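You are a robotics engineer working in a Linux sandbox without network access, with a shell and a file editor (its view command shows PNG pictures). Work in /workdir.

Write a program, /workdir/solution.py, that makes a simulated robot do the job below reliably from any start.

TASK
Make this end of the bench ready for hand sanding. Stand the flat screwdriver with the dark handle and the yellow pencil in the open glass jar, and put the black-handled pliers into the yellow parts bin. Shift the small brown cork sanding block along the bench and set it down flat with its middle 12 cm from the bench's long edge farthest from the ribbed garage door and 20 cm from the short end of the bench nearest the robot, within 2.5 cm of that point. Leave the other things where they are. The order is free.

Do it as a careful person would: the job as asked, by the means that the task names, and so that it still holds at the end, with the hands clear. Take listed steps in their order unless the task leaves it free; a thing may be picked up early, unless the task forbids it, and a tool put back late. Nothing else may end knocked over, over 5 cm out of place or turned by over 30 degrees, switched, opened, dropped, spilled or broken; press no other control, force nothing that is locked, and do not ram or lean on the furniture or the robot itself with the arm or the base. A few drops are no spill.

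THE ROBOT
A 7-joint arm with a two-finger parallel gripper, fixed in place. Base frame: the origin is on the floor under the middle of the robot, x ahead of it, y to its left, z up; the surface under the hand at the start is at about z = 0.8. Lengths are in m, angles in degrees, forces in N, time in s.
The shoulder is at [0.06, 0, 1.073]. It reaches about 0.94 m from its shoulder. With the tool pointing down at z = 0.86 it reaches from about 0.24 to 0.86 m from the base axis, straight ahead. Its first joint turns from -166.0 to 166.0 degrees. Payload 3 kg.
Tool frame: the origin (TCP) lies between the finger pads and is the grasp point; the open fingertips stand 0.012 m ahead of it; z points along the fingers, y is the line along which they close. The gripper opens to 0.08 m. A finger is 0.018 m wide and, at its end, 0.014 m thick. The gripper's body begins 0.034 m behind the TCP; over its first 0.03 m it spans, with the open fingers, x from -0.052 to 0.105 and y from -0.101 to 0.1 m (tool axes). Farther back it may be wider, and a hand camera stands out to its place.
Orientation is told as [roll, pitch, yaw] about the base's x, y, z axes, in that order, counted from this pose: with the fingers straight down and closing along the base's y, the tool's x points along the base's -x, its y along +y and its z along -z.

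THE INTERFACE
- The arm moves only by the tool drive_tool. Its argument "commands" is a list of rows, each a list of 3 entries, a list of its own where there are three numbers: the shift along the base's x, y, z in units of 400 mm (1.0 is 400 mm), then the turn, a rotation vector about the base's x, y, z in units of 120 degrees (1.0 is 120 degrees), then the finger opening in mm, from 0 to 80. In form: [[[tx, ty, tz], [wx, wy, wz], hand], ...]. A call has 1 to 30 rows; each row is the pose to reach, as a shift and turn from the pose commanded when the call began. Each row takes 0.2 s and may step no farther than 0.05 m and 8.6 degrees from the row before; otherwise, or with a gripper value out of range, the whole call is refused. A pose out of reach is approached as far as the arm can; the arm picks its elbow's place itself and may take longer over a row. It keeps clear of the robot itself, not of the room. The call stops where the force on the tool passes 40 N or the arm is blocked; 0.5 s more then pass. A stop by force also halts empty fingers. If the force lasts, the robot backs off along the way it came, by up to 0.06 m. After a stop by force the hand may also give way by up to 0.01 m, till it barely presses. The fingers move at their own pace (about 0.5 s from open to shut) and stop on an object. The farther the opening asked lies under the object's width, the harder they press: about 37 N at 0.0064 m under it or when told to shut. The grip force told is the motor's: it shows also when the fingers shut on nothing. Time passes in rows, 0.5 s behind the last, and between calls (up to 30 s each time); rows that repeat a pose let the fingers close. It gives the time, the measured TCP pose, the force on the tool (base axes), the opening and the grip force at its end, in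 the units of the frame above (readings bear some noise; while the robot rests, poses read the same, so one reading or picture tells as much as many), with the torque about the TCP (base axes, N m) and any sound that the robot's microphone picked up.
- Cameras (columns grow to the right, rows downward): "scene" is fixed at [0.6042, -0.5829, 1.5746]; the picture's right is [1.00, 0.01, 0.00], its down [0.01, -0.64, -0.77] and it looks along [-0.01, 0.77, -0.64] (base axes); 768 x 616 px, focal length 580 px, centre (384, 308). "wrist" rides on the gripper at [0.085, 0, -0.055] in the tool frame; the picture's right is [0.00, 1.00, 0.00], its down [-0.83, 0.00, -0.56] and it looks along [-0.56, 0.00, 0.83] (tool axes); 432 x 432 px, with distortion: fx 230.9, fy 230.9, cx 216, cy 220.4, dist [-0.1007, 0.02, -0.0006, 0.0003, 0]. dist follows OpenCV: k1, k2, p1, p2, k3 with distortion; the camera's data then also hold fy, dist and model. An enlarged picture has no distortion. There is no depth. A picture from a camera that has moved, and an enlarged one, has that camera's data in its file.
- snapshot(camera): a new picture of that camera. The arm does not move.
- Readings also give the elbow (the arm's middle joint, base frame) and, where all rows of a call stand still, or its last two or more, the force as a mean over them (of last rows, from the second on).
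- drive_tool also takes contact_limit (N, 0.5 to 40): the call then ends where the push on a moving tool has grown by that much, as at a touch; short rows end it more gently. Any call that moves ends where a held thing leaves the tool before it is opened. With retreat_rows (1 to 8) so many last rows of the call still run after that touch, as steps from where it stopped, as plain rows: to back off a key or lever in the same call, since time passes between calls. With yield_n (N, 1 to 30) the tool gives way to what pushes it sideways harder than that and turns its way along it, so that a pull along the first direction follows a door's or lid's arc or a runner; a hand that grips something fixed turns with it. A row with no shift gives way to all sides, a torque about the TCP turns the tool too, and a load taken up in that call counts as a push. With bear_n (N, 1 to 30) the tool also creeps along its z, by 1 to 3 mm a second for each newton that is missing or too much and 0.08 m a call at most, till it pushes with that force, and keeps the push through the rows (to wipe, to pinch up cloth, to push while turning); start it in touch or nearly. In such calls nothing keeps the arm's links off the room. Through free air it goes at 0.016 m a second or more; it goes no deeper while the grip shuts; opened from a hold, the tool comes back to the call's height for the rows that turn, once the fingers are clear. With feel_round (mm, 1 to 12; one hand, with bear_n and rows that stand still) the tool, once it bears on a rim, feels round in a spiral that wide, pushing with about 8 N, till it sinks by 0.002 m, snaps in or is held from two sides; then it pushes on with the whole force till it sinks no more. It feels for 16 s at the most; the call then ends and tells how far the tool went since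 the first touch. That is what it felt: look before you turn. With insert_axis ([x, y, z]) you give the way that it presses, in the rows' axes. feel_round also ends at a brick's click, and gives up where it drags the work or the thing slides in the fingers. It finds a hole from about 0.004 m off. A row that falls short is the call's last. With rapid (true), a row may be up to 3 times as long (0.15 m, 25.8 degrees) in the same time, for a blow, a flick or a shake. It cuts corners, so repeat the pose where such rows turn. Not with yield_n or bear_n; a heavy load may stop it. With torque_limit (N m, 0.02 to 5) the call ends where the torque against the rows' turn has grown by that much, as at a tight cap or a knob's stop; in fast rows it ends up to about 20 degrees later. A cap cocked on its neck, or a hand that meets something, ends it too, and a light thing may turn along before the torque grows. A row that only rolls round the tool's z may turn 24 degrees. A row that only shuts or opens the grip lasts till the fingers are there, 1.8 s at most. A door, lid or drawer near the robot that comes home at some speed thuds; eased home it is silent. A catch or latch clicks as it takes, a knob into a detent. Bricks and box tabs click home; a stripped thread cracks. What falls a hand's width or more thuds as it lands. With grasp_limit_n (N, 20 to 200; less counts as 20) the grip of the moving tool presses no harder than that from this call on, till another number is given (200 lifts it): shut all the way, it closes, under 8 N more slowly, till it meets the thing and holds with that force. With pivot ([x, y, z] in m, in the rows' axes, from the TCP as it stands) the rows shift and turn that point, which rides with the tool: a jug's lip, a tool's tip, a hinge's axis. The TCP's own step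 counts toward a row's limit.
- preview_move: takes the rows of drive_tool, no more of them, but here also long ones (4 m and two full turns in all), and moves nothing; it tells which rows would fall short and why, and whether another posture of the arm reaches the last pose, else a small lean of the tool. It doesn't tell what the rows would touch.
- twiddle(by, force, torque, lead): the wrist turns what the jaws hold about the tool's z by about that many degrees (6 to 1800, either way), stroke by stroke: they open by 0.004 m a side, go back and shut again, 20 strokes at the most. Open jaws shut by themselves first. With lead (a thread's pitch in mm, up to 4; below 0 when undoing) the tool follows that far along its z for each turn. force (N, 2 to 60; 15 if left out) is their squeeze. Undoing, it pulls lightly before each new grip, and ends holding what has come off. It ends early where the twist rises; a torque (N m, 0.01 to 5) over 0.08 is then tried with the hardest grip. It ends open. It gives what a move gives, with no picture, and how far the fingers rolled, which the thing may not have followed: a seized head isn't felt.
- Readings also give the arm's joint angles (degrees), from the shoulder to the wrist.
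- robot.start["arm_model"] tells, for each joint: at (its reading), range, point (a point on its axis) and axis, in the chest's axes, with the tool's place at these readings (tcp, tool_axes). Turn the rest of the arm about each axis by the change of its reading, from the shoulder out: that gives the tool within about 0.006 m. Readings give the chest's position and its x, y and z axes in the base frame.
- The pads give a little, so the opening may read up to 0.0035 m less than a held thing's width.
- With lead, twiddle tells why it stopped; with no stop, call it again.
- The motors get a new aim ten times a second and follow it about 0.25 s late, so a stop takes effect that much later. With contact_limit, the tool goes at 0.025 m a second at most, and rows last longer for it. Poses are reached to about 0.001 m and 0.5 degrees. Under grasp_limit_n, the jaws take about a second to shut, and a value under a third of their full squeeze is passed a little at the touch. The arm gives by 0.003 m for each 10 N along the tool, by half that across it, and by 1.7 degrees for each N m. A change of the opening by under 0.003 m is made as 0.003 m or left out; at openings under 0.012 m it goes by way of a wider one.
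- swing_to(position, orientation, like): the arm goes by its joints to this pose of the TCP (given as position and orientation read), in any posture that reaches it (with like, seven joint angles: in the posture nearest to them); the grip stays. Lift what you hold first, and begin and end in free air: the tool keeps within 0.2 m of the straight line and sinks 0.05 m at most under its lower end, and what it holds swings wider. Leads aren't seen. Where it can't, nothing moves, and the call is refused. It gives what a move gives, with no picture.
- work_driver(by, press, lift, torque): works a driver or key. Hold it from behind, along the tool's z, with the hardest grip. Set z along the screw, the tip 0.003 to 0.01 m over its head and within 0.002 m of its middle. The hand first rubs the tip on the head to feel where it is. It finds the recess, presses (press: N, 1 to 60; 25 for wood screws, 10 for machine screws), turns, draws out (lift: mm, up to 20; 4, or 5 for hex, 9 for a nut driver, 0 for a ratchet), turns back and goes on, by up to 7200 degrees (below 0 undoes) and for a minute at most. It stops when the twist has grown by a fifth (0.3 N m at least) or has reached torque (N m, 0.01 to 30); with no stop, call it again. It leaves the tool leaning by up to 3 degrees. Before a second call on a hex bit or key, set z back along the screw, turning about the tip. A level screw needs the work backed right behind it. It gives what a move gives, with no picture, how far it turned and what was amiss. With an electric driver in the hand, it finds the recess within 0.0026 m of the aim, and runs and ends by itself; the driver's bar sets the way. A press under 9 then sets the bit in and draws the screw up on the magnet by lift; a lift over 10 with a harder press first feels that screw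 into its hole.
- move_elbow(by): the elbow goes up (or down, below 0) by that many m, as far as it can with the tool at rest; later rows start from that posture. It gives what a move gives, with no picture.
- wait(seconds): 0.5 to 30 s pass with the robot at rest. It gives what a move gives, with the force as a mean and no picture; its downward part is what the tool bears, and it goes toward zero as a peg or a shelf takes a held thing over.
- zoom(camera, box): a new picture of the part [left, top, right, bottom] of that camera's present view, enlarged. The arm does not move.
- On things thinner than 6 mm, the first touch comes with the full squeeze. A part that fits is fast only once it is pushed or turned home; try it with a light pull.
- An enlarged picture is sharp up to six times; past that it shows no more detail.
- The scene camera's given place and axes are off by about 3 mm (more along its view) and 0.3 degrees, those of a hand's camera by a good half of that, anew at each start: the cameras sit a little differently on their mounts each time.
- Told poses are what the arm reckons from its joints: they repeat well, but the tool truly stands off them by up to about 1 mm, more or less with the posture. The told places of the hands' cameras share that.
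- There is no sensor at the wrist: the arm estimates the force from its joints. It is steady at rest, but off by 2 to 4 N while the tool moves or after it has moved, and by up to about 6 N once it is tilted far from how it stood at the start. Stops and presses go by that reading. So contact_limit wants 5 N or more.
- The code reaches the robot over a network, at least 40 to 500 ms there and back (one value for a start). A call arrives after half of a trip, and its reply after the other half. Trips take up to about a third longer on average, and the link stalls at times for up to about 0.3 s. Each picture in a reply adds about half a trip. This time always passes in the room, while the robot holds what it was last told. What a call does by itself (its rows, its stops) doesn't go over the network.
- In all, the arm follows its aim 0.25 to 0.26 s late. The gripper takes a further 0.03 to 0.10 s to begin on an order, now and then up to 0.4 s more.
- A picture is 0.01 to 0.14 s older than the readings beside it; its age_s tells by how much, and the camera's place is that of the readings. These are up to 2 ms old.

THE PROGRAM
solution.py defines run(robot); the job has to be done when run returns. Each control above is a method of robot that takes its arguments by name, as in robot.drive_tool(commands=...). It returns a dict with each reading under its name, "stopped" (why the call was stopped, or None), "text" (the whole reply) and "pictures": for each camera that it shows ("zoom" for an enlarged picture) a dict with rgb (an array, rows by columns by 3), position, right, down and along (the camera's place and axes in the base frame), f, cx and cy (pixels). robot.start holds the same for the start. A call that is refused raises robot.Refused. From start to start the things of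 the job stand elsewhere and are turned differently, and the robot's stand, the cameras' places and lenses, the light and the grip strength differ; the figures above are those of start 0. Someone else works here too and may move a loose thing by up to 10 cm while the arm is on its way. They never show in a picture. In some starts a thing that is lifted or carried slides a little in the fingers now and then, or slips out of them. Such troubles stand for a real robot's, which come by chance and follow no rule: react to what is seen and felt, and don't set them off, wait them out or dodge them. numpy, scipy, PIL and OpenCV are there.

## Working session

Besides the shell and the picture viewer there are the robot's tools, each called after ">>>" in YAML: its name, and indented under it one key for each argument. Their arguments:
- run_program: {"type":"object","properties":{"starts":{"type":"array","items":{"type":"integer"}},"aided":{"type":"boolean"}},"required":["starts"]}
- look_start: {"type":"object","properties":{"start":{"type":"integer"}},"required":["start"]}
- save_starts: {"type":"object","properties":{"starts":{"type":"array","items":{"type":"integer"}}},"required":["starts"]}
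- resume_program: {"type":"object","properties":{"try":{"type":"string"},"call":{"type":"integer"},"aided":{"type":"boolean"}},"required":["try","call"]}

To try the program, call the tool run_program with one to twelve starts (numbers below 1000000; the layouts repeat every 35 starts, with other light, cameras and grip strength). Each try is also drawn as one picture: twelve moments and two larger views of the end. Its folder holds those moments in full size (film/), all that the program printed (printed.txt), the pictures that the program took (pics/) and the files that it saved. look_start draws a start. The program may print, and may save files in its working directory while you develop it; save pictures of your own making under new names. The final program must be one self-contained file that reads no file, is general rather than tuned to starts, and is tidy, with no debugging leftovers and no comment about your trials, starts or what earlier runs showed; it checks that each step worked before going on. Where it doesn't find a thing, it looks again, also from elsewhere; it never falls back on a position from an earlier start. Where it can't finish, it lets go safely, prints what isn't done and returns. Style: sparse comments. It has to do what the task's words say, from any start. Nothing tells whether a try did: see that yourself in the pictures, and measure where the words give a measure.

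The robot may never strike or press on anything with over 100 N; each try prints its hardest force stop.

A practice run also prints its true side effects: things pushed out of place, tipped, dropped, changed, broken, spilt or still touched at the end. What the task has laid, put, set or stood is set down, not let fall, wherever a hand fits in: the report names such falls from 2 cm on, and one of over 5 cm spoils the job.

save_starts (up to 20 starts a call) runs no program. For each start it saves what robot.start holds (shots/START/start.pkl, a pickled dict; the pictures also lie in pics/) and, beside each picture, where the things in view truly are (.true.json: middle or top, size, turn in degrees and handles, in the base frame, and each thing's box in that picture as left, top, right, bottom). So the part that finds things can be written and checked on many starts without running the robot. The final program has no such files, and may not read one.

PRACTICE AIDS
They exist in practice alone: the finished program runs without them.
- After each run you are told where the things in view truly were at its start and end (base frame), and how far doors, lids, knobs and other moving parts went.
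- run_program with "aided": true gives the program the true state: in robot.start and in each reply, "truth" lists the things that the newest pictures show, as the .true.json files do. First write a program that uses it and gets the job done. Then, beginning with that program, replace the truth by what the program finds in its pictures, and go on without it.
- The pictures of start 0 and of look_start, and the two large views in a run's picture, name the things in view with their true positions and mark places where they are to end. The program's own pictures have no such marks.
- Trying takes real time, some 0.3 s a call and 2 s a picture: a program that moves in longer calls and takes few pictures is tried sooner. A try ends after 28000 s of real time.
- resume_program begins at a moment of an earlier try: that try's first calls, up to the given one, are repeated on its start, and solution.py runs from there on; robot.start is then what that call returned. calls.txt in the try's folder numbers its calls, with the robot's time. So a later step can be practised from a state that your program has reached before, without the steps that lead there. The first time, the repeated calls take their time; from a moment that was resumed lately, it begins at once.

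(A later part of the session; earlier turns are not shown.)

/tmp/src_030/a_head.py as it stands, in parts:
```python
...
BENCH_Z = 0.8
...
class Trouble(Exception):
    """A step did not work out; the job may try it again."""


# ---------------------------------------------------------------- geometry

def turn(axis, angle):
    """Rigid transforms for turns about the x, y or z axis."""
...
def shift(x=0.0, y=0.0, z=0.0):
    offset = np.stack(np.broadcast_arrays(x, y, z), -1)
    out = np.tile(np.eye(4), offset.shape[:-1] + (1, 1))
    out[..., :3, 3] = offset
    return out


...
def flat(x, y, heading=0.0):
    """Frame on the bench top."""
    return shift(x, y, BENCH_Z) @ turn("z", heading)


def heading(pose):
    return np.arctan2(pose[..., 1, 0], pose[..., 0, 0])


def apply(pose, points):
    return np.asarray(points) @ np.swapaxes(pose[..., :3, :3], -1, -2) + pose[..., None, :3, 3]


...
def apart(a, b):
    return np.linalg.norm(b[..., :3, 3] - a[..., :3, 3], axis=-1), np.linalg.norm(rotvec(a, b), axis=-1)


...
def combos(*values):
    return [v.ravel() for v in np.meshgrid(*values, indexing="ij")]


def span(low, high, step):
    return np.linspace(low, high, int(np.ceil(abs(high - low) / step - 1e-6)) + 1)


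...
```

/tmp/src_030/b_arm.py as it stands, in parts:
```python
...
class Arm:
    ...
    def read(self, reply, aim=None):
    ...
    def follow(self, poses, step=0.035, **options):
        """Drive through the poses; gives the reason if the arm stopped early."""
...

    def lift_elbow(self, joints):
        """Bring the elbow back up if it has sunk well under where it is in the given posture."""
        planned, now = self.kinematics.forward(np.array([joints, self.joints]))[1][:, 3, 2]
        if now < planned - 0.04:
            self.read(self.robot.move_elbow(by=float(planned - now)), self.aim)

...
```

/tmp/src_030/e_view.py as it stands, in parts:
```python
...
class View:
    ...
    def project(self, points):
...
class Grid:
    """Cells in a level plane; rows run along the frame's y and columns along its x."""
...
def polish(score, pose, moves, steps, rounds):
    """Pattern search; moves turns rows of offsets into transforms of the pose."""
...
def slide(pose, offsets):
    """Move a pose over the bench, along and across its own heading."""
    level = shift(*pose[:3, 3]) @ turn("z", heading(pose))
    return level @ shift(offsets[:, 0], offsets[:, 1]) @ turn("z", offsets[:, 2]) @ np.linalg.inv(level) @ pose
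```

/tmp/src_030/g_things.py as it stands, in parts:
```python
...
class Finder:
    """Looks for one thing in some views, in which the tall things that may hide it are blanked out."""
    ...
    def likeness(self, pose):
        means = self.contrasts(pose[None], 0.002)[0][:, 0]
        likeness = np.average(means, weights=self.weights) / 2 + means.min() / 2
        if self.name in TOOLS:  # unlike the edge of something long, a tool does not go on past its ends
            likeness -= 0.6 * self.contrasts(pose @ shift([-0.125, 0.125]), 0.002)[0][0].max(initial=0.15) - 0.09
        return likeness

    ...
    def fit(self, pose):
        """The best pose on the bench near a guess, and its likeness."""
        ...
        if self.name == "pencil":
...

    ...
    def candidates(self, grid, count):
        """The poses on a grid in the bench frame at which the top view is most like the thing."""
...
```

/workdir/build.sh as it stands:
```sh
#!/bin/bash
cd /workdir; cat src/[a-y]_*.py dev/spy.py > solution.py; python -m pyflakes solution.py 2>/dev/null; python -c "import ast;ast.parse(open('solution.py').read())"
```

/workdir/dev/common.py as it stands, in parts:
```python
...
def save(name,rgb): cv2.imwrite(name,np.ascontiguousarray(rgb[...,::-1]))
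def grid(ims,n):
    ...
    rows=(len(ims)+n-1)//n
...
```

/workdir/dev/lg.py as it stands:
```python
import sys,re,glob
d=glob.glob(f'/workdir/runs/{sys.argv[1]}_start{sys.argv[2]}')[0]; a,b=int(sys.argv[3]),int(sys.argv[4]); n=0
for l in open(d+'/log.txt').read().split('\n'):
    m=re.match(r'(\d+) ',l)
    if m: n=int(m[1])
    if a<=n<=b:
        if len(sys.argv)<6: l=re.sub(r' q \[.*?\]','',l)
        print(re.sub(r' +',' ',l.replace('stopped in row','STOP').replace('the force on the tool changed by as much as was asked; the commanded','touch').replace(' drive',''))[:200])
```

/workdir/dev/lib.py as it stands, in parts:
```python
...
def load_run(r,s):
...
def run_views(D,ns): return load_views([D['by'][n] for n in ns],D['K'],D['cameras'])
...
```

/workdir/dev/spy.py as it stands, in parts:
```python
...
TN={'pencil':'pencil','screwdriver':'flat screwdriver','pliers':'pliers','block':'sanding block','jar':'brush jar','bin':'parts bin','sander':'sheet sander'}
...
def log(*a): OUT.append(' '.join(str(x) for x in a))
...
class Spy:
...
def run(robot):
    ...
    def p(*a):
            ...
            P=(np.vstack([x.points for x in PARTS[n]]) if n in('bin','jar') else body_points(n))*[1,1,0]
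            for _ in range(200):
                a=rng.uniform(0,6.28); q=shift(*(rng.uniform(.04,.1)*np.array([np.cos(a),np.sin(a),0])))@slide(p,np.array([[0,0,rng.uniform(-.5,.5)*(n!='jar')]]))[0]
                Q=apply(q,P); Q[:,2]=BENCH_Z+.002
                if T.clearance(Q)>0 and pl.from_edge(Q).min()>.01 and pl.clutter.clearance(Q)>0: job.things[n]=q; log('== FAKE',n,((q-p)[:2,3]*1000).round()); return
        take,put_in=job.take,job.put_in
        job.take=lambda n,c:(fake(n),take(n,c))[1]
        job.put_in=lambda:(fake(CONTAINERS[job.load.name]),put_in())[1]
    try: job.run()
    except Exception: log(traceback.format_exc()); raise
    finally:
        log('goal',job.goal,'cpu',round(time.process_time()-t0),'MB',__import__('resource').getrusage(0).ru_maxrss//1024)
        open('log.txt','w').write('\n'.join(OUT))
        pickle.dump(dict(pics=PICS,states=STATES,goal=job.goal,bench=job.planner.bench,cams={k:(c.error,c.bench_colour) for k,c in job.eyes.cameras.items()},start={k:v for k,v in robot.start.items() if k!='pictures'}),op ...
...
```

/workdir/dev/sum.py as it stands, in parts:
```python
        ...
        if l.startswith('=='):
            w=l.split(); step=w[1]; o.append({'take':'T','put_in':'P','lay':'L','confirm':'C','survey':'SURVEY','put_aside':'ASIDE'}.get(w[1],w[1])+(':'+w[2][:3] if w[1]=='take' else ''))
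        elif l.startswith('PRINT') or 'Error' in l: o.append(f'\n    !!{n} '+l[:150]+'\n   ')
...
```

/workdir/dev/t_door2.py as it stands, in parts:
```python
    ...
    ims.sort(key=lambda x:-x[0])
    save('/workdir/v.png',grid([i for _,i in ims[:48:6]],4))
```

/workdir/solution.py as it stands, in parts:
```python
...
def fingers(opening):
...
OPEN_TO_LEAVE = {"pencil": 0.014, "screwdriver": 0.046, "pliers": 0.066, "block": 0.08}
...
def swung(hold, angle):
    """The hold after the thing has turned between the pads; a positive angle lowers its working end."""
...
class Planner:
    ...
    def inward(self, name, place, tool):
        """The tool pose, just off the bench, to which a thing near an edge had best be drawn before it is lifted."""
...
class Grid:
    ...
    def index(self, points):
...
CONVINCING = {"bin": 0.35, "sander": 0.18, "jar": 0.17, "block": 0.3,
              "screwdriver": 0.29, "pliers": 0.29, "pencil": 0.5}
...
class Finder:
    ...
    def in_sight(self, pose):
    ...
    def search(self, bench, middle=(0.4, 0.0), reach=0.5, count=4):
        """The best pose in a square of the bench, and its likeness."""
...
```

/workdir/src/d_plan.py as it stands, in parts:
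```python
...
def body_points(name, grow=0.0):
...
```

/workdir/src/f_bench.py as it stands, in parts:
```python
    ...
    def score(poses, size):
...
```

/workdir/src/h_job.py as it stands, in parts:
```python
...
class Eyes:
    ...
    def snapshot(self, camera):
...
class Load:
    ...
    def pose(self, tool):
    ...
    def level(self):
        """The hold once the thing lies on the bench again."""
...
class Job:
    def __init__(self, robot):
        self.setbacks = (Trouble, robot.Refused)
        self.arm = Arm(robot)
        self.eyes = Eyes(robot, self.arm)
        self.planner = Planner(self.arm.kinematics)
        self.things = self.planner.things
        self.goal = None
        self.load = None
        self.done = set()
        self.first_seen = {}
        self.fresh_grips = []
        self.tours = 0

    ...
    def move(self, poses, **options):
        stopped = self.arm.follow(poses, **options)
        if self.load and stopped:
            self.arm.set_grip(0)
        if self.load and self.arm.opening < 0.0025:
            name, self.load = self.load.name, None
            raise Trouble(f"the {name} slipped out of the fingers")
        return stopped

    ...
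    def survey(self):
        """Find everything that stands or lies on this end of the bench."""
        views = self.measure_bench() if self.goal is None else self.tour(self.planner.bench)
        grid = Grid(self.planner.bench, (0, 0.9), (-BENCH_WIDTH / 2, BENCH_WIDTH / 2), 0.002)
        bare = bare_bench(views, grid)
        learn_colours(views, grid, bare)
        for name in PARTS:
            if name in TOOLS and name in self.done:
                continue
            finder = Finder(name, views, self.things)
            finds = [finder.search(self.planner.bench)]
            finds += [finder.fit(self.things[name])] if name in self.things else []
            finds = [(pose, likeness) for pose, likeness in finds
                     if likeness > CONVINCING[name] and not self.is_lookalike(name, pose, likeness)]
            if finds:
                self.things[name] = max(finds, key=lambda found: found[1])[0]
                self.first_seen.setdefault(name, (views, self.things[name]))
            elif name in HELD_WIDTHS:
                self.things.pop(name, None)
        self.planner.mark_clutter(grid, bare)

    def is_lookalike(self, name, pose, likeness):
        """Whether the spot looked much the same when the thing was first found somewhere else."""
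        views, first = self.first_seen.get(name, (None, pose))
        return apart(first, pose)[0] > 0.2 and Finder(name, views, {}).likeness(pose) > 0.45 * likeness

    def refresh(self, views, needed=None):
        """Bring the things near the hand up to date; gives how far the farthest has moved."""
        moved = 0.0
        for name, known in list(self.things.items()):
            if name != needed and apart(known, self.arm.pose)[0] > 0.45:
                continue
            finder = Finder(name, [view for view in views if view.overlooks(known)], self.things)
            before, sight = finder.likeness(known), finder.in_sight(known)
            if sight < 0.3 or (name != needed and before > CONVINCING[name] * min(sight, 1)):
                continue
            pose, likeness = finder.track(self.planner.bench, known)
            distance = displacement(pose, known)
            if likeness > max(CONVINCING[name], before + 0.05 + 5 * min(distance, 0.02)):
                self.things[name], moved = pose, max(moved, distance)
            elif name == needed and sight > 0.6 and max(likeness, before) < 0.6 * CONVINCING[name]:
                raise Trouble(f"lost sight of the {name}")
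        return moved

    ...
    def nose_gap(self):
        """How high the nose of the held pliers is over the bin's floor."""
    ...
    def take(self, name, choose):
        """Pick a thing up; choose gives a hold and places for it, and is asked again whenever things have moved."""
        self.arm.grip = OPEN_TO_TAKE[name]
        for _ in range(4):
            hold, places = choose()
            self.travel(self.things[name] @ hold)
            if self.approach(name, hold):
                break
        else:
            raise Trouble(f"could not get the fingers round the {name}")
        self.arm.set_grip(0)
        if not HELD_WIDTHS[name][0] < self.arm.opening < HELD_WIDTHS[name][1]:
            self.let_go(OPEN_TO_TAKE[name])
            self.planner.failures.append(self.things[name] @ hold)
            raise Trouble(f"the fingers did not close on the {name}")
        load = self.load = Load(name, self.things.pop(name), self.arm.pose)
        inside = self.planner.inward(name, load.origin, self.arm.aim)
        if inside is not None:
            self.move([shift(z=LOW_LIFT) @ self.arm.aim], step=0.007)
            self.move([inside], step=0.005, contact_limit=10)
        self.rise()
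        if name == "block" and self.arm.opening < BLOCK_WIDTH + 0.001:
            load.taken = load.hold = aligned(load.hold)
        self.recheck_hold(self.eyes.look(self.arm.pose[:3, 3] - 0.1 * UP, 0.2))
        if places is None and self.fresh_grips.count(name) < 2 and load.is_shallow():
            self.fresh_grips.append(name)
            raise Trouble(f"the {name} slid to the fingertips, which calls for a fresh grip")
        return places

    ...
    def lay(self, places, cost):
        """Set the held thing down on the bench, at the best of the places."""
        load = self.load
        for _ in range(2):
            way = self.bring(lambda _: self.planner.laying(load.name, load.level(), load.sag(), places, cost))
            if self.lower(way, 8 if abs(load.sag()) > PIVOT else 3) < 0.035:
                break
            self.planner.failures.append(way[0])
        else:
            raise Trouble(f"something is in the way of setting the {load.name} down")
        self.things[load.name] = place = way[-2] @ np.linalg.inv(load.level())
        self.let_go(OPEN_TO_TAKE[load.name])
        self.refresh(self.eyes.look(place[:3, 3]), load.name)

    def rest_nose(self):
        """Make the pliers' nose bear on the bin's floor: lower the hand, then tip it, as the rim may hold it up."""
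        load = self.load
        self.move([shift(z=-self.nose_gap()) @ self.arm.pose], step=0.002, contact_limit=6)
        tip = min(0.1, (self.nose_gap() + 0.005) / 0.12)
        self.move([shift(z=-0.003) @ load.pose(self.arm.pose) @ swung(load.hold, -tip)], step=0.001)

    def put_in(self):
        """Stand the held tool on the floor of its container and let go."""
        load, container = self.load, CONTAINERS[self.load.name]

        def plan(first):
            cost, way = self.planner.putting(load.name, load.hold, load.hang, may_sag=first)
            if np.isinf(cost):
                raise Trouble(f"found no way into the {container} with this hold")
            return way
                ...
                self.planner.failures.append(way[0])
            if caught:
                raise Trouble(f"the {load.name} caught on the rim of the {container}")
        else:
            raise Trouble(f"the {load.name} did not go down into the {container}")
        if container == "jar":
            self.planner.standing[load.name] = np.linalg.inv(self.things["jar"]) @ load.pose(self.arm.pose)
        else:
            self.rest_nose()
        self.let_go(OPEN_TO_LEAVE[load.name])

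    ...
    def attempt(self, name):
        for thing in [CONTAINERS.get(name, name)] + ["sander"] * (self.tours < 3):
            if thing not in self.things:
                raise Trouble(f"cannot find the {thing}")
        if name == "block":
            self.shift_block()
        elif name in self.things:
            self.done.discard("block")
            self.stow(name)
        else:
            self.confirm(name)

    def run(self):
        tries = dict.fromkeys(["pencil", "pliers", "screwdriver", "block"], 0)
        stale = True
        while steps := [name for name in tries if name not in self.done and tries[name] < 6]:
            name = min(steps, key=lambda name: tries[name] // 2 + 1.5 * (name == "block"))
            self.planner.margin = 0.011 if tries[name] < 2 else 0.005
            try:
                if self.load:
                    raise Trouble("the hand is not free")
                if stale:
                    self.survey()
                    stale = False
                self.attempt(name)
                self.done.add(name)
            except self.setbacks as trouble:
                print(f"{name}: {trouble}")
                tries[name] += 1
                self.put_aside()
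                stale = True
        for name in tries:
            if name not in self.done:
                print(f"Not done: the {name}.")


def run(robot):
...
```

```bash
cd /workdir/dev; python3 lg.py 034 146 84 97; echo ...; python3 lg.py 034 146 196 226; echo; python3 lg.py 034 170 78 94; echo; python3 lg.py 034 174 100 122 q
```

```text
84 181.5 [0.15, 0.48, 0.875] F 1.3 op 0.0757 
 see pliers [0.146 0.431 0.808] 83 err [-8. 3.] [0.61]
87 185.2 [0.15, 0.48, 0.827] F 1.9 op 0.0757 
88 187.9 [0.15, 0.48, 0.815] F 0.0 op 0.0757 STOP 9: touch pos 
89 188.8 [0.15, 0.48, 0.815] F -0.2 op 0.0757 
 see pliers [0.146 0.429 0.808] 84 err [-8. 1.] [0.55]
92 191.5 [0.15, 0.481, 0.816] F -0.3 op 0.0236 
93 192.9 [0.15, 0.48, 0.831] F -4.0 op 0.0236 pliers t5 inhand [45. -7. 28.] 
94 194.4 [0.15, 0.5, 0.831] F -2.0 op 0.0236 pliers t5 inhand [45. -7. 28.] 
95 196.0 [0.15, 0.5, 0.85] F 0.3 op 0.0 pliers t1 inhand [ 25. -17. 54.] STOP 3: the held thing left the tool; the commanded pose is now the measured one 
96 197.6 [0.15, 0.5, 0.85] F 0.4 op 0.0 pliers t1 inhand [ 25. -16. 54.] 
PRINT pliers: the pliers slipped out of the fingers
== put_aside cpu 32
97 198.9 [0.15, 0.5, 0.868] F -1.1 op 0.0 
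...
196 412.3 [0.153, 0.45, 0.995] F 1.2 op 0.0761 
 see pliers [0.153 0.464 0.808] 91 err [-9. 2.] [0.61]
199 418.7 [0.153, 0.45, 0.875] F 2.2 op 0.0761 
 see pliers [0.154 0.465 0.808] 90 err [-8. 3.] [0.65]
202 422.3 [0.153, 0.45, 0.827] F 2.1 op 0.0761 
203 424.8 [0.153, 0.45, 0.815] F 2.6 op 0.0761 STOP 9: touch pos 
204 425.7 [0.154, 0.45, 0.816] F 1.1 op 0.0761 
207 428.2 [0.154, 0.449, 0.816] F 1.2 op 0.0524 
208 429.6 [0.154, 0.45, 0.835] F -4.5 op 0.0524 pliers t1 inhand [-14. -7. 4.] 
209 432.4 [0.153, 0.45, 1.034] F 0.1 op 0.0 pliers t145 inhand [-98. -53. 189.] STOP 11: the held thing left the tool; the commanded pose is now the measured on 
210 434.0 [0.153, 0.45, 1.034] F 0.3 op 0.0 pliers t144 inhand [-98. -53. 190.] 
PRINT pliers: the pliers slipped out of the fingers
== put_aside cpu 72
== survey cpu 72
211 439.0 [0.106, 0.731, 1.192] F -0.1 op 0.0 
214 443.2 [0.117, 0.542, 1.204] F 1.4 op 0.0 
217 447.6 [0.457, 0.695, 1.106] F 0.1 op 0.0 
220 453.0 [0.571, 0.45, 1.206] F 0.5 op 0.0 
 see bin [0.675 0.632 0.8 ] -146 err [ 1. -2.] [0.67]
 see sander [0.326 0.432 0.8 ] 52 err [1. 2.] [0.3]
 see jar [0.435 0.835 0.8 ] 90 err [ 1. -1.] [0.27]
 see block [0.026 0.686 0.8 ] 90 err [0. 1.] [0.72]
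 see pliers [0.215 0.474 0.808] 124 err [ 9. -3.] [0.15]
== confirm pliers cpu 80
 dark share 0.00
225 465.4 [0.596, 0.55, 1.132] F 0.5 op 0.0 
 dark share 0.00

80 197.8 [0.44, -0.01, 1.115] F -0.9 op 0.0542 pliers t42 inhand [45. 8. 52.] 
81 203.5 [0.381, -0.238, 1.097] F -2.4 op 0.0542 pliers t40 inhand [44. 8. 52.] 
 see bin [ 0.382 -0.217 0.8 ] 84 err [-0. 2.] [0.48]
 hold pliers [45. -0. 52.] 42 -> [45. 1. 54.] 42
84 206.8 [0.382, -0.238, 0.958] F -1.9 op 0.0542 pliers t40 inhand [44. 8. 52.] 
85 208.6 [0.381, -0.239, 0.933] F -1.1 op 0.0542 pliers t40 inhand [44. 9. 52.] 
86 214.3 [0.379, -0.264, 0.898] F 2.5 op 0.0542 pliers t33 inhand [49. 8. 46.] 
 put pliers: cost 0 left 0.001
 see bin [ 0.385 -0.223 0.8 ] 84 err [ 3. -4.] [0.55]
 hold pliers [45. 1. 54.] 42 -> [51. 1. 44.] 32
89 216.4 [0.379, -0.264, 0.892] F 1.2 op 0.0542 pliers t30 inhand [50. 8. 43.] 
90 217.7 [0.379, -0.264, 0.891] F 1.8 op 0.0542 pliers t29 inhand [52. 9. 40.] 
 MOVED pliers [0.393, -0.214, 0.85] [0.393, -0.224, 0.812] 83.0 81.0 tilt 1
91 219.1 [0.38, -0.264, 0.891] F 2.6 op 0.0661 
92 220.4 [0.38, -0.265, 0.906] F -0.8 op 0.0661 
93 222.1 [0.379, -0.264, 0.993] F 0.1 op 0.0661 
== confirm pliers cpu 35
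 dark share 4.23
== take screwdriver cpu 35

102 199.0 [0.499, 0.097, 1.205] q [32, -14, -21, 112, 5, 92, 43] F -1.3 op 0.0 
 see bin [ 0.898 -0.04 0.8 ] 99 err [-1. 1.] [0.8]
 see sander [ 0.576 -0.218 0.8 ] 53 err [1. 2.] [0.5]
 see jar [0.665 0.241 0.8 ] 90 err [0. 3.] [0.29]
 see block [0.57 0.211 0.8 ] 90 err [1. 2.] [0.8]
 see screwdriver [0.416 0.025 0.812] -123 err [2. 6.] [0.34]
 see pliers [ 0.338 -0.215 0.808] 20 err [-0. 11.] [0.59]
== take pliers cpu 47
105 219.4 [0.275, -0.238, 0.994] q [0, -66, -61, 165, -47, 62, -37] F -0.5 op 0.0756 
106 move_ 221.4 [0.275, -0.238, 0.994] q [-40, -40, -16, 168, 6, 46, -76] F 0.0 op 0.0756 
 see pliers [ 0.337 -0.215 0.808] 20 err [-1. 11.] [0.57]
109 227.4 [0.275, -0.238, 0.875] q [-24, -17, -29, 173, 20, 18, -91] F 0.2 op 0.0756 
112 230.6 [0.275, -0.238, 0.827] q [2, -2, -46, 167, 59, 14, -121] F -0.5 op 0.0756 
113 232.8 [0.274, -0.238, 0.814] q [3, 3, -44, 165, 71, 16, -131] F 2.7 op 0.0756 STOP 9: the force on the tool passed its limit at 40 N (the readings are from af 
114 233.6 [0.274, -0.238, 0.815] q [3, 3, -44, 165, 70, 16, -130] F -0.7 op 0.0756 
117 235.7 [0.274, -0.237, 0.815] q [3, 3, -44, 165, 70, 16, -130] F -0.2 op 0.0548 
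118 237.0 [0.275, -0.238, 0.83] q [1, -4, -46, 168, 54, 13, -118] F -3.8 op 0.0548 pliers t7 inhand [-58. -9. 31.] 
119 241.0 [0.352, -0.217, 0.83] q [8, 4, -39, 160, 64, 15, -113] F -3.4 op 0.0546 pliers t7 inhand [-58. -9. 31.] 
120 242.3 [0.352, -0.217, 0.849] q [7, -2, -40, 164, 48, 14, -100] F -2.2 op 0.0546 pliers t7 inhand [-58. -9. 31.] 
121 244.2 [0.351, -0.217, 0.988] q [-21, -31, -22, 164, 3, 38, -62] F -0.7 op 0.0 pliers t7 inhand [ 95. 9. 157.] STOP 8: the held thing left the tool; the commanded pose is now the measured one 
122 245.7 [0.351, -0.217, 0.988] q [-21, -31, -22, 164, 3, 38, -62] F -2.6 op 0.0 pliers t1 inhand [ 94. 11. 161.] 
PRINT pliers: the pliers slipped out of the fingers
== put_aside cpu 50
```

```bash
cd /workdir/dev; python3 - <<'EOF'
from lib import *
D=load_run('034',146); ims=[]
for x in D['pics']:
    if 211<=x['n']<=222 or 229<=x['n']<=240:
        v=run_views(D,[x['n']])[0]; c=np.array(x['truth']['pliers']['centre']); p=v.project(c[None])[0]
        if not np.isfinite(p).all() or (p<0).any() or (p>v.size).any(): continue
        h=0.14*v.focal/np.linalg.norm(c-v.pose[:3,3]); k=200/h
        im=cv2.warpAffine((255*np.clip(v.rgb/200,0,1)**.7).astype(np.uint8),np.array([[k,0,200-k*p[0]],[0,k,200-k*p[1]]]),(400,400),flags=cv2.INTER_CUBIC)
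        cv2.putText(im,str(x['n']),(4,14),0,.5,(0,255,0)); ims.append(im)
print(x['truth']['pliers'])
save('/workdir/v.png',grid(ims[:8],4))
EOF
grep "see pliers" ../runs/034_start146/log.txt | tail -4; grep -n "see pliers\|PRINT" ../runs/034_start174/log.txt | sed -n 7,16p
```

```text
{'name': 'pliers', 'centre': [0.211, 0.476, 0.823], 'size': [0.173, 0.04, 0.016], 'yaw': 120.0, 'tilt': 145, 'foot_top_z': [0.79, 0.856], 'handles': [[0.236, 0.445, 0.834]]}
   see pliers [0.154 0.465 0.808] 90 err [-8.  3.] [0.65]
   see pliers [0.215 0.474 0.808] 124 err [ 9. -3.] [0.15]
   see pliers [0.21  0.478 0.808] 122 err [4. 1.] [0.14]
   see pliers [0.217 0.489 0.808] 128 err [ 6. 13.] [0.22]
126:   see pliers [ 0.303 -0.214  0.808] -13 err [3. 9.] [0.27]
164:PRINT pliers: cannot see the pliers in the bin
175:   see pliers [ 0.304 -0.213  0.808] -13 err [ 4. 10.] [0.3]
178:   see pliers [ 0.303 -0.213  0.808] -12 err [ 3. 10.] [0.3]
180:   see pliers [ 0.303 -0.215  0.808] -14 err [3. 8.] [0.27]
201:   see pliers [ 0.387 -0.133  0.808] 55 err [-5.  8.] [0.59]
204:   see pliers [ 0.386 -0.134  0.808] 55 err [-6.  7.] [0.49]
```

View /workdir/v.png

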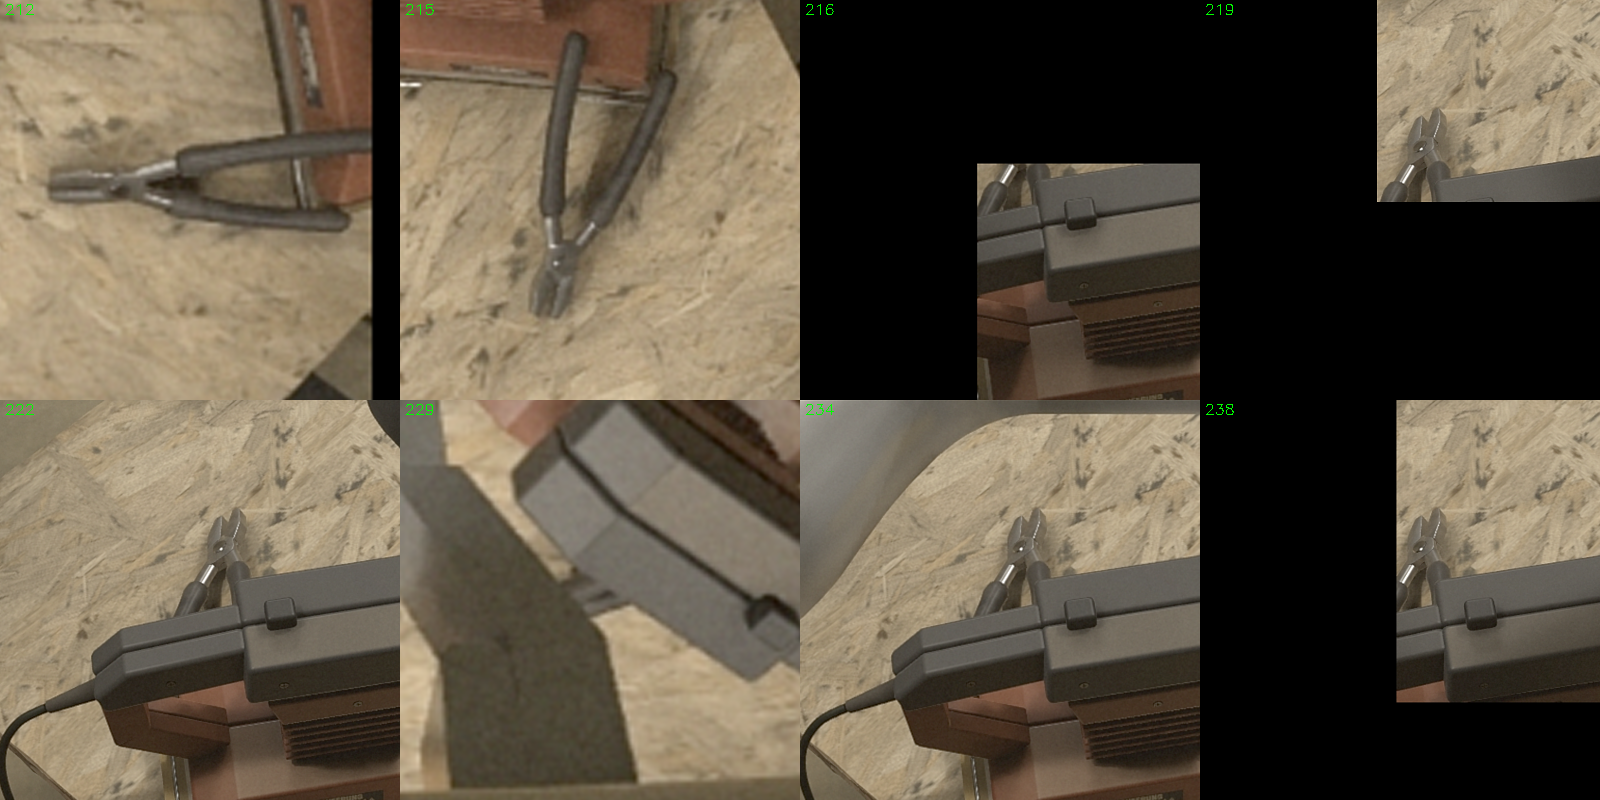

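```bash
cd /workdir/dev; cat > t_lean.py <<'EOF'
from lib import *
import time
def grounded(name,poses):
    P=body_points(name)[::3]
    return shift(z=BENCH_Z-apply(poses,P)[...,2].min(-1))@poses
def lean(F,pose):
    name=F.name; round_=name!='pliers'
    def moves(pose,o):
        p=slide(pose,o[:,:3]); level=shift(*p[:,:3,3].T)@turn('z',heading(p))
        return grounded(name,level@turn('y',o[:,3])@np.linalg.inv(level)@p@turn('x',o[:,4]))
    g=moves(pose,np.stack(combos([0,-.008,.008],[0,-.006,.006],[0,-.07,.07],np.radians([-20,-12,-6,0,6,12,20]),np.radians([0] if round_ else [-35,-18,0,18,35])),1))
    best=[]
    for k in np.argsort(F.score(g,3))[-2:]:
        p=polish(F.score,g[k],moves,(.001,.001,.01,.015,.04*(not round_)),(3,1.5,.7)); best.append((F.likeness(p),p))
    return max(best,key=lambda x:x[0])
D=load_run('034',146)
ns=[x['n'] for x in D['pics']]
for a,b in((211,222),(229,240),(281,292)):
    sel=[n for n in ns if a<=n<=b]; V=run_views(D,sel); th=dict(D['by'][sel[-1]]['things'])
    F=Finder('pliers',V,th); t0=time.time()
    grid_=Grid(D['bench'],(-.1,.9),(-.5,.5),.002)
    for c in F.candidates(grid_,6):
        p,l=F.fit(c); t0=time.time(); l2,p2=lean(F,p)
        print(sel[0],p[:3,3].round(3),round(np.degrees(heading(p))),f'{l:.2f} -> {l2:.2f}',p2[:3,3].round(3),np.degrees(Rotation.from_matrix(p2[:3,:3]).as_euler('ZYX')).round(),f'{time.time()-t0:.1f}s')
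EOF
python3 t_lean.py
```

```text
212 [0.212 0.478 0.808] 125 0.15 -> 0.33 [0.221 0.481 0.841] [132.  26.  -9.] 1.0s
212 [0.491 1.165 0.808] 79 0.12 -> 0.17 [0.491 1.168 0.809] [79.  3.  3.] 0.7s
212 [0.357 0.333 0.808] -117 0.05 -> 0.04 [0.357 0.332 0.807] [-117.    1.    0.] 0.9s
212 [0.749 0.933 0.808] 87 0.10 -> 0.12 [0.749 0.933 0.809] [87.  2.  9.] 0.8s
212 [0.426 0.426 0.808] -132 -0.01 -> 0.04 [0.414 0.42  0.833] [-132.   19.   40.] 0.9s
212 [0.303 0.334 0.808] -57 0.04 -> 0.04 [0.302 0.334 0.809] [-57.   1.   8.] 0.7s
229 [0.217 0.488 0.808] 132 0.23 -> 0.28 [0.218 0.487 0.836] [135.  21. -40.] 0.5s
229 [0.23  0.473 0.808] -26 0.15 -> 0.16 [0.232 0.476 0.818] [-29.   9. -21.] 0.7s
229 [0.205 0.525 0.808] -46 0.06 -> 0.07 [0.204 0.533 0.836] [-51. -10. -64.] 0.9s
229 [0.622 0.518 0.808] -140 0.05 -> 0.07 [0.626 0.526 0.84 ] [-147.  -18.  -42.] 0.8s
229 [0.293 0.522 0.808] -123 0.01 -> 0.02 [0.293 0.516 0.834] [-125.  -20.   -3.] 0.7s
229 [0.439 0.443 0.808] -132 -0.00 -> 0.01 [0.447 0.453 0.809] [-130.    2.   -9.] 0.9s
281 [0.217 0.488 0.808] 128 0.22 -> 0.31 [0.229 0.479 0.851] [132.  33. -12.] 1.0s
281 [0.205 0.441 0.808] 94 0.20 -> 0.29 [0.218 0.419 0.842] [107.  26. -32.] 1.1s
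281 [0.137 0.465 0.808] -15 0.03 -> 0.04 [0.143 0.47  0.818] [-19.   2.  38.] 1.1s
281 [0.203 0.521 0.808] -50 0.09 -> 0.12 [0.201 0.53  0.83 ] [-51. -10. -39.] 0.8s
281 [0.163 0.433 0.808] -4 0.01 -> 0.03 [0.151 0.439 0.812] [ -0.   1. -18.] 0.9s
281 [0.64  1.134 0.808] -96 0.08 -> 0.08 [0.64  1.132 0.829] [-93. -11.  21.] 1.0s
```

```bash
cd /workdir; python3 - <<'EOF'
def sub(p,old,new):
    s=open(p).read(); assert s.count(old)==1,(p,old,s.count(old)); open(p,'w').write(s.replace(old,new))
sub('src/a_head.py','''    """A step did not work out; the job may try it again."""
''','''    """A step did not work out; the job may try it again."""


class Slip(Trouble):
    """A thing has left the fingers."""
''')
sub('src/b_arm.py','''    def lift_elbow(self, joints):''','''    def open_on_the_way(self, poses, opening):
        """Drive through a few close poses, opening the fingers half way."""
        rows = self.rows(poses[:len(poses) // 2])
        self.grip = opening
        self.read(self.robot.drive_tool(commands=rows + self.rows(poses[len(poses) // 2:])))

    def lift_elbow(self, joints):''')
h='src/h_job.py'
s=open(h).read()
old=s[s.index("    def rest_nose(self):"):s.index("    def put_in(self):")]
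sub(h,old,'''    def leave_in_bin(self):
        """Let go of the pliers while their nose bears on the floor; the hand tips, as the rim may hold it up."""
        load = self.load
        self.move([shift(z=-self.nose_gap()) @ self.arm.pose], step=0.002, contact_limit=6)
        share, tip = span(0.1, 1, 0.1), 0.08 + min(0.05, self.nose_gap() / 0.12)
        poses = shift(z=-0.005 * share) @ load.pose(self.arm.pose) @ swung(load.hold, -tip * share)
        self.arm.open_on_the_way(poses, OPEN_TO_LEAVE["pliers"])

''')
sub(h,"            self.rest_nose()\n","            self.leave_in_bin()\n")
sub(h,'''            name, self.load = self.load.name, None
            raise Trouble(f"the {name} slipped out of the fingers")
''','''            load, self.load = self.load, None
            self.fallen[load.name] = (load.pose(self.arm.pose)[:2, 3], self.tours)
            raise Slip(f"the {load.name} slipped out of the fingers")
''')
sub(h,"        self.first_seen = {}\n","        self.first_seen = {}\n        self.fallen = {}\n")
sub(h,'''            finds += [finder.fit(self.things[name])] if name in self.things else []
            finds = [(pose, likeness) for pose, likeness in finds
                     if likeness > CONVINCING[name] and not self.is_lookalike(name, pose, likeness)]
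''','''            if name in self.things:
                finds.append(finder.fit(self.things[name]))
            if name in self.fallen:
                spot = np.linalg.inv(self.planner.bench) @ flat(*self.fallen[name][0])
                finds.append(finder.search(self.planner.bench, spot[:2, 3], 0.2))
            finds = [(pose, likeness) for pose, likeness in finds if pose is not None
                     and likeness > self.convincing(name, pose) and not self.is_lookalike(name, pose, likeness)]
''')
sub(h,'''    def is_lookalike(self, name, pose, likeness):''','''    def convincing(self, name, pose):
        """The likeness that a find needs; less, tour by tour, where the thing fell, as it may lean on something."""
        if name not in self.fallen:
            return CONVINCING[name]
        spot, tours = self.fallen[name]
        near = np.linalg.norm(pose[:2, 3] - spot) < 0.2
        return CONVINCING[name] * max(0.4, 0.7 ** (near * (self.tours - tours)))

    def is_lookalike(self, name, pose, likeness):''')
sub(h,'''            before, sight = finder.likeness(known), finder.in_sight(known)
            if sight < 0.3 or (name != needed and before > CONVINCING[name] * min(sight, 1)):
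''','''            before, sight, enough = finder.likeness(known), finder.in_sight(known), self.convincing(name, known)
            if sight < 0.3 or (name != needed and before > enough * min(sight, 1)):
''')
sub(h,"            if likeness > max(CONVINCING[name], before + 0.05 + 5 * min(distance, 0.02)):","            if likeness > max(enough, before + 0.05 + 5 * min(distance, 0.02)):")
sub(h,"max(likeness, before) < 0.6 * CONVINCING[name]:","max(likeness, before) < 0.6 * enough:")
sub(h,'''        self.things[load.name] = place = way[-2] @ np.linalg.inv(load.level())
''','''        self.things[load.name] = place = way[-2] @ np.linalg.inv(load.level())
        self.fallen.pop(load.name, None)
''')
sub(h,"tries[name] < 6]:","tries[name] < 8]:")
sub(h,"                tries[name] += 1\n","                tries[name] += 0.5 if isinstance(trouble, Slip) else 1\n")
sub('dev/spy.py',"    try: job.run()\n",'''    if globals().get('DROPS'):
        rng=np.random.default_rng(int(abs(robot.start['position'][0])*1e4+robot.start['pictures']['scene']['rgb'].sum())%10000+DROPS); count={}; follow=job.arm.follow; plan={}
        def f2(poses,step=0.035,**o):
            load=job.load
            if load is None or o or step!=0.035: return follow(poses,step,**o)
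            if id(load) not in plan: plan[id(load)]=[load,(rng.uniform(.05,.25) if rng.random()<.8 else rng.uniform(.2,.45)) if count.get(load.name,0)<{'pliers':4,'block':2,'pencil':1,'screwdriver':2}[load.name] else 99]
            pl_=plan[id(load)]; last=job.arm.aim
            for k,p in enumerate(poses):
                pl_[1]-=apart(last,p)[0]; last=p
                if pl_[1]<0 and p[2,3]>.84:
                    follow(poses[:k+1],step); count[load.name]=count.get(load.name,0)+1; log('== DROP',load.name,job.arm.pose[:3,3].round(2))
                    job.arm.grip=min(.08,job.arm.opening+.008); follow([job.arm.aim]*4); job.arm.grip=0; follow([job.arm.aim]*4)
                    SPY.snapshot(camera='scene'); w=SPY.t[TN[load.name]]; log('== LANDED',f"z{w['centre'][2]}t{w['tilt']}"); return None
            return follow(poses,step)
        job.arm.follow=f2
    try: job.run()
''')
sub('dev/sum.py',"+(':'+w[2][:3] if w[1]=='take' else ''))","+(':'+w[2][:3] if w[1]=='take' else ':'+w[2] if w[1]=='LANDED' else ''))")
EOF
./build.sh; cat >> solution.py <<'EOF'
_J=Job.__init__
def _init(self,robot): _J(self,robot); self.fallen['pliers']=(np.array([0.153,0.465]),0)
Job.__init__=_init
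EOF
```

```text
(no output)
```

>>> resume_program:
  try: "034_start146"
  call: 210
  aided: true

```text
start 146: the program ran to its end; ended at 810 s after 178 calls; force stops 0; side effects: none; picture: runs/035_start146/film.png
truly, at the start (base frame, m): flat screwdriver middle [0.164, 0.669, 0.813], turned -123.0 degrees; brush jar middle [0.434, 0.836, 0.879], turned -20.0 degrees; pencil middle [0.289, 0.709, 0.804], turned -77.0 degrees; pliers middle [0.154, 0.428, 0.808], turned 83.0 degrees; parts bin middle [0.674, 0.634, 0.862], turned -56.0 degrees; sanding block middle [0.026, 0.685, 0.815], turned -90.0 degrees; bench top top [0.42, 1.54, 0.8], turned -90.0 degrees
truly, at the end (base frame, m): flat screwdriver middle [0.435, 0.836, 0.903], turned 33.0 degrees; brush jar middle [0.434, 0.836, 0.879], turned -20.0 degrees; pencil middle [0.446, 0.827, 0.875], turned -36.0 degrees; pliers middle [0.676, 0.638, 0.812], turned -139.0 degrees; parts bin middle [0.673, 0.634, 0.862], turned -56.0 degrees; sanding block middle [0.12, 0.52, 0.815], turned -90.0 degrees; bench top top [0.42, 1.54, 0.8], turned -90.0 degrees; sheet sander switch middle [0.331, 0.437, 0.969], slid to 0.0 (shut 0.0, open 0.01); rear paper clamp middle [0.27, 0.397, 0.819], turned to -0.0 degrees (shut 0.0, open 70.0); sheet sander middle [0.325, 0.43, 0.883], turned 52.0 degrees; front paper clamp middle [0.381, 0.54, 0.819], turned to -0.0 degrees (shut 0.0, open 70.0)
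truly, parts that move: sheet sander switch slides from 0 (shut) to 10 (open) mm: 0 at the start, 0 to 0 on the way, 0 at the end; front paper clamp turns from 0 (shut) to 70 (open) degrees: -0 at the start, -0 to -0 on the way, -0 at the end; rear paper clamp turns from 0 (shut) to 70 (open) degrees: -0 at the start, -0 to -0 on the way, -0 at the end
screwdriver: the screwdriver slipped out of the fingers
```

```bash
cd /workdir/dev; python3 sum.py 035 | cut -c1-900; python3 lg.py 035 146 0 60 | grep -v "^[0-9]" | cut -c1-120
```

```text
035_start146 SURVEY C 0.61 0.83 T:pli {39 [50 -0 6] 180 -> [48 1 22] -162} L (g0 l8) T:pli P (g0 l1) C 3.37 T:scr 
    ##99  op 0.0 screwdriver t5 inhand [ 94.  -2. 184.] stopped in row 9: the held thing left the tool; the commanded pose is now the measured one 
    
    !!100 PRINT screwdriver: the screwdriver slipped out of the fingers
    ASIDE SURVEY T:scr P (g0 l1) C 0.46 T:blo {160 [-0 -0 19] 0 -> [-2 0 34] 0} L (g0 l23)  cpu 54 MB 246
== survey cpu 0
 door {-1: [1, 0, 0, 0, 0, 0, 7, 0, 0, 0], 1: [1, 0, 0, 0, 0, 0, 0, 0, 0, 0]} None
 door {-1: [1, 0, 0, 0, 0, 0, 7, 0, 0, 0, 13, 0], 1: [1, 0, 0, 0, 0, 0, 0, 0, 0, 0, 0, 1]} -1
 see bin [0.675 0.632 0.8 ] -146 err [ 1. -2.] [0.71]
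 see sander [0.326 0.431 0.8 ] 52 err [1. 1.] [0.38]
 see jar [0.436 0.836 0.8 ] 90 err [ 2. -0.] [0.31]
 see block [0.026 0.686 0.8 ] -90 err [-0. 1.] [0.74]
 see screwdriver [0.163 0.669 0.812] -123 err [-1. 0.] [0.45]
 see pliers [0.149 0.455 0.808] 86 err [-8. 2.] [0.63]
 see pliers [0.149 0.455 0.808] 86 err [-8. 2.] [0.63]
 see pencil [0.426 0.9 0.804] -79 err [-24. 68.] [0.45]
== confirm pencil cpu 20
 see pencil in jar [0.447 0.846 0.871] 129 err [-3. 14.] [0.61]
 evidence 1.36
 see pencil in jar [0.45 0.833 0.87 ] 130 err [-0. 1.] [0.83]
 evidence 1.85
== take pliers cpu 21
 see pliers [0.149 0.456 0.808] 85 err [-8. 3.] [0.64]
 see pliers [0.15 0.456 0.808] 85 err [-7. 3.] [0.53]
 see pliers [0.15 0.456 0.808] 85 err [-7. 3.] [0.35]
 hold pliers [50. -0. 6.] 180 -> [48. 1. 22.] -162
== lay cpu 26
 see screwdriver [0.164 0.672 0.812] -123 err [-0. 3.] [0.31]
 hold pliers [48. 1. 22.] -162 -> [48. 1. 22.] -162
 put pliers: cost 0 left 0.008
 see pliers [0.16 0.522 0.808] -122 err [ 6. -3.] [0.53]
== take pliers cpu 28
 see pliers [0.16 0.522 0.808] -122 err [ 6. -3.] [0.49]
 see pliers [0.16 0.523 0.808] -123 err [ 6. -2.] [0.35]
```

```bash
cd /workdir; python3 - <<'EOF'
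def sub(p,old,new):
    s=open(p).read(); assert s.count(old)==1,(p,old,s.count(old)); open(p,'w').write(s.replace(old,new))
h='src/h_job.py'
sub(h,"        self.fallen.pop(load.name, None)\n","")
sub(h,"        inside = self.planner.inward(","        self.fallen.pop(name, None)\n        inside = self.planner.inward(")
sub(h,'''        return CONVINCING[name] * max(0.4, 0.7 ** (near * (self.tours - tours)))''','''        return CONVINCING[name] * np.clip(0.6 ** (near * (self.tours - tours - 1)), 0.4, 1)''')
EOF
./build.sh; echo "DROPS=1" >> solution.py
```

```text
(no output)
```

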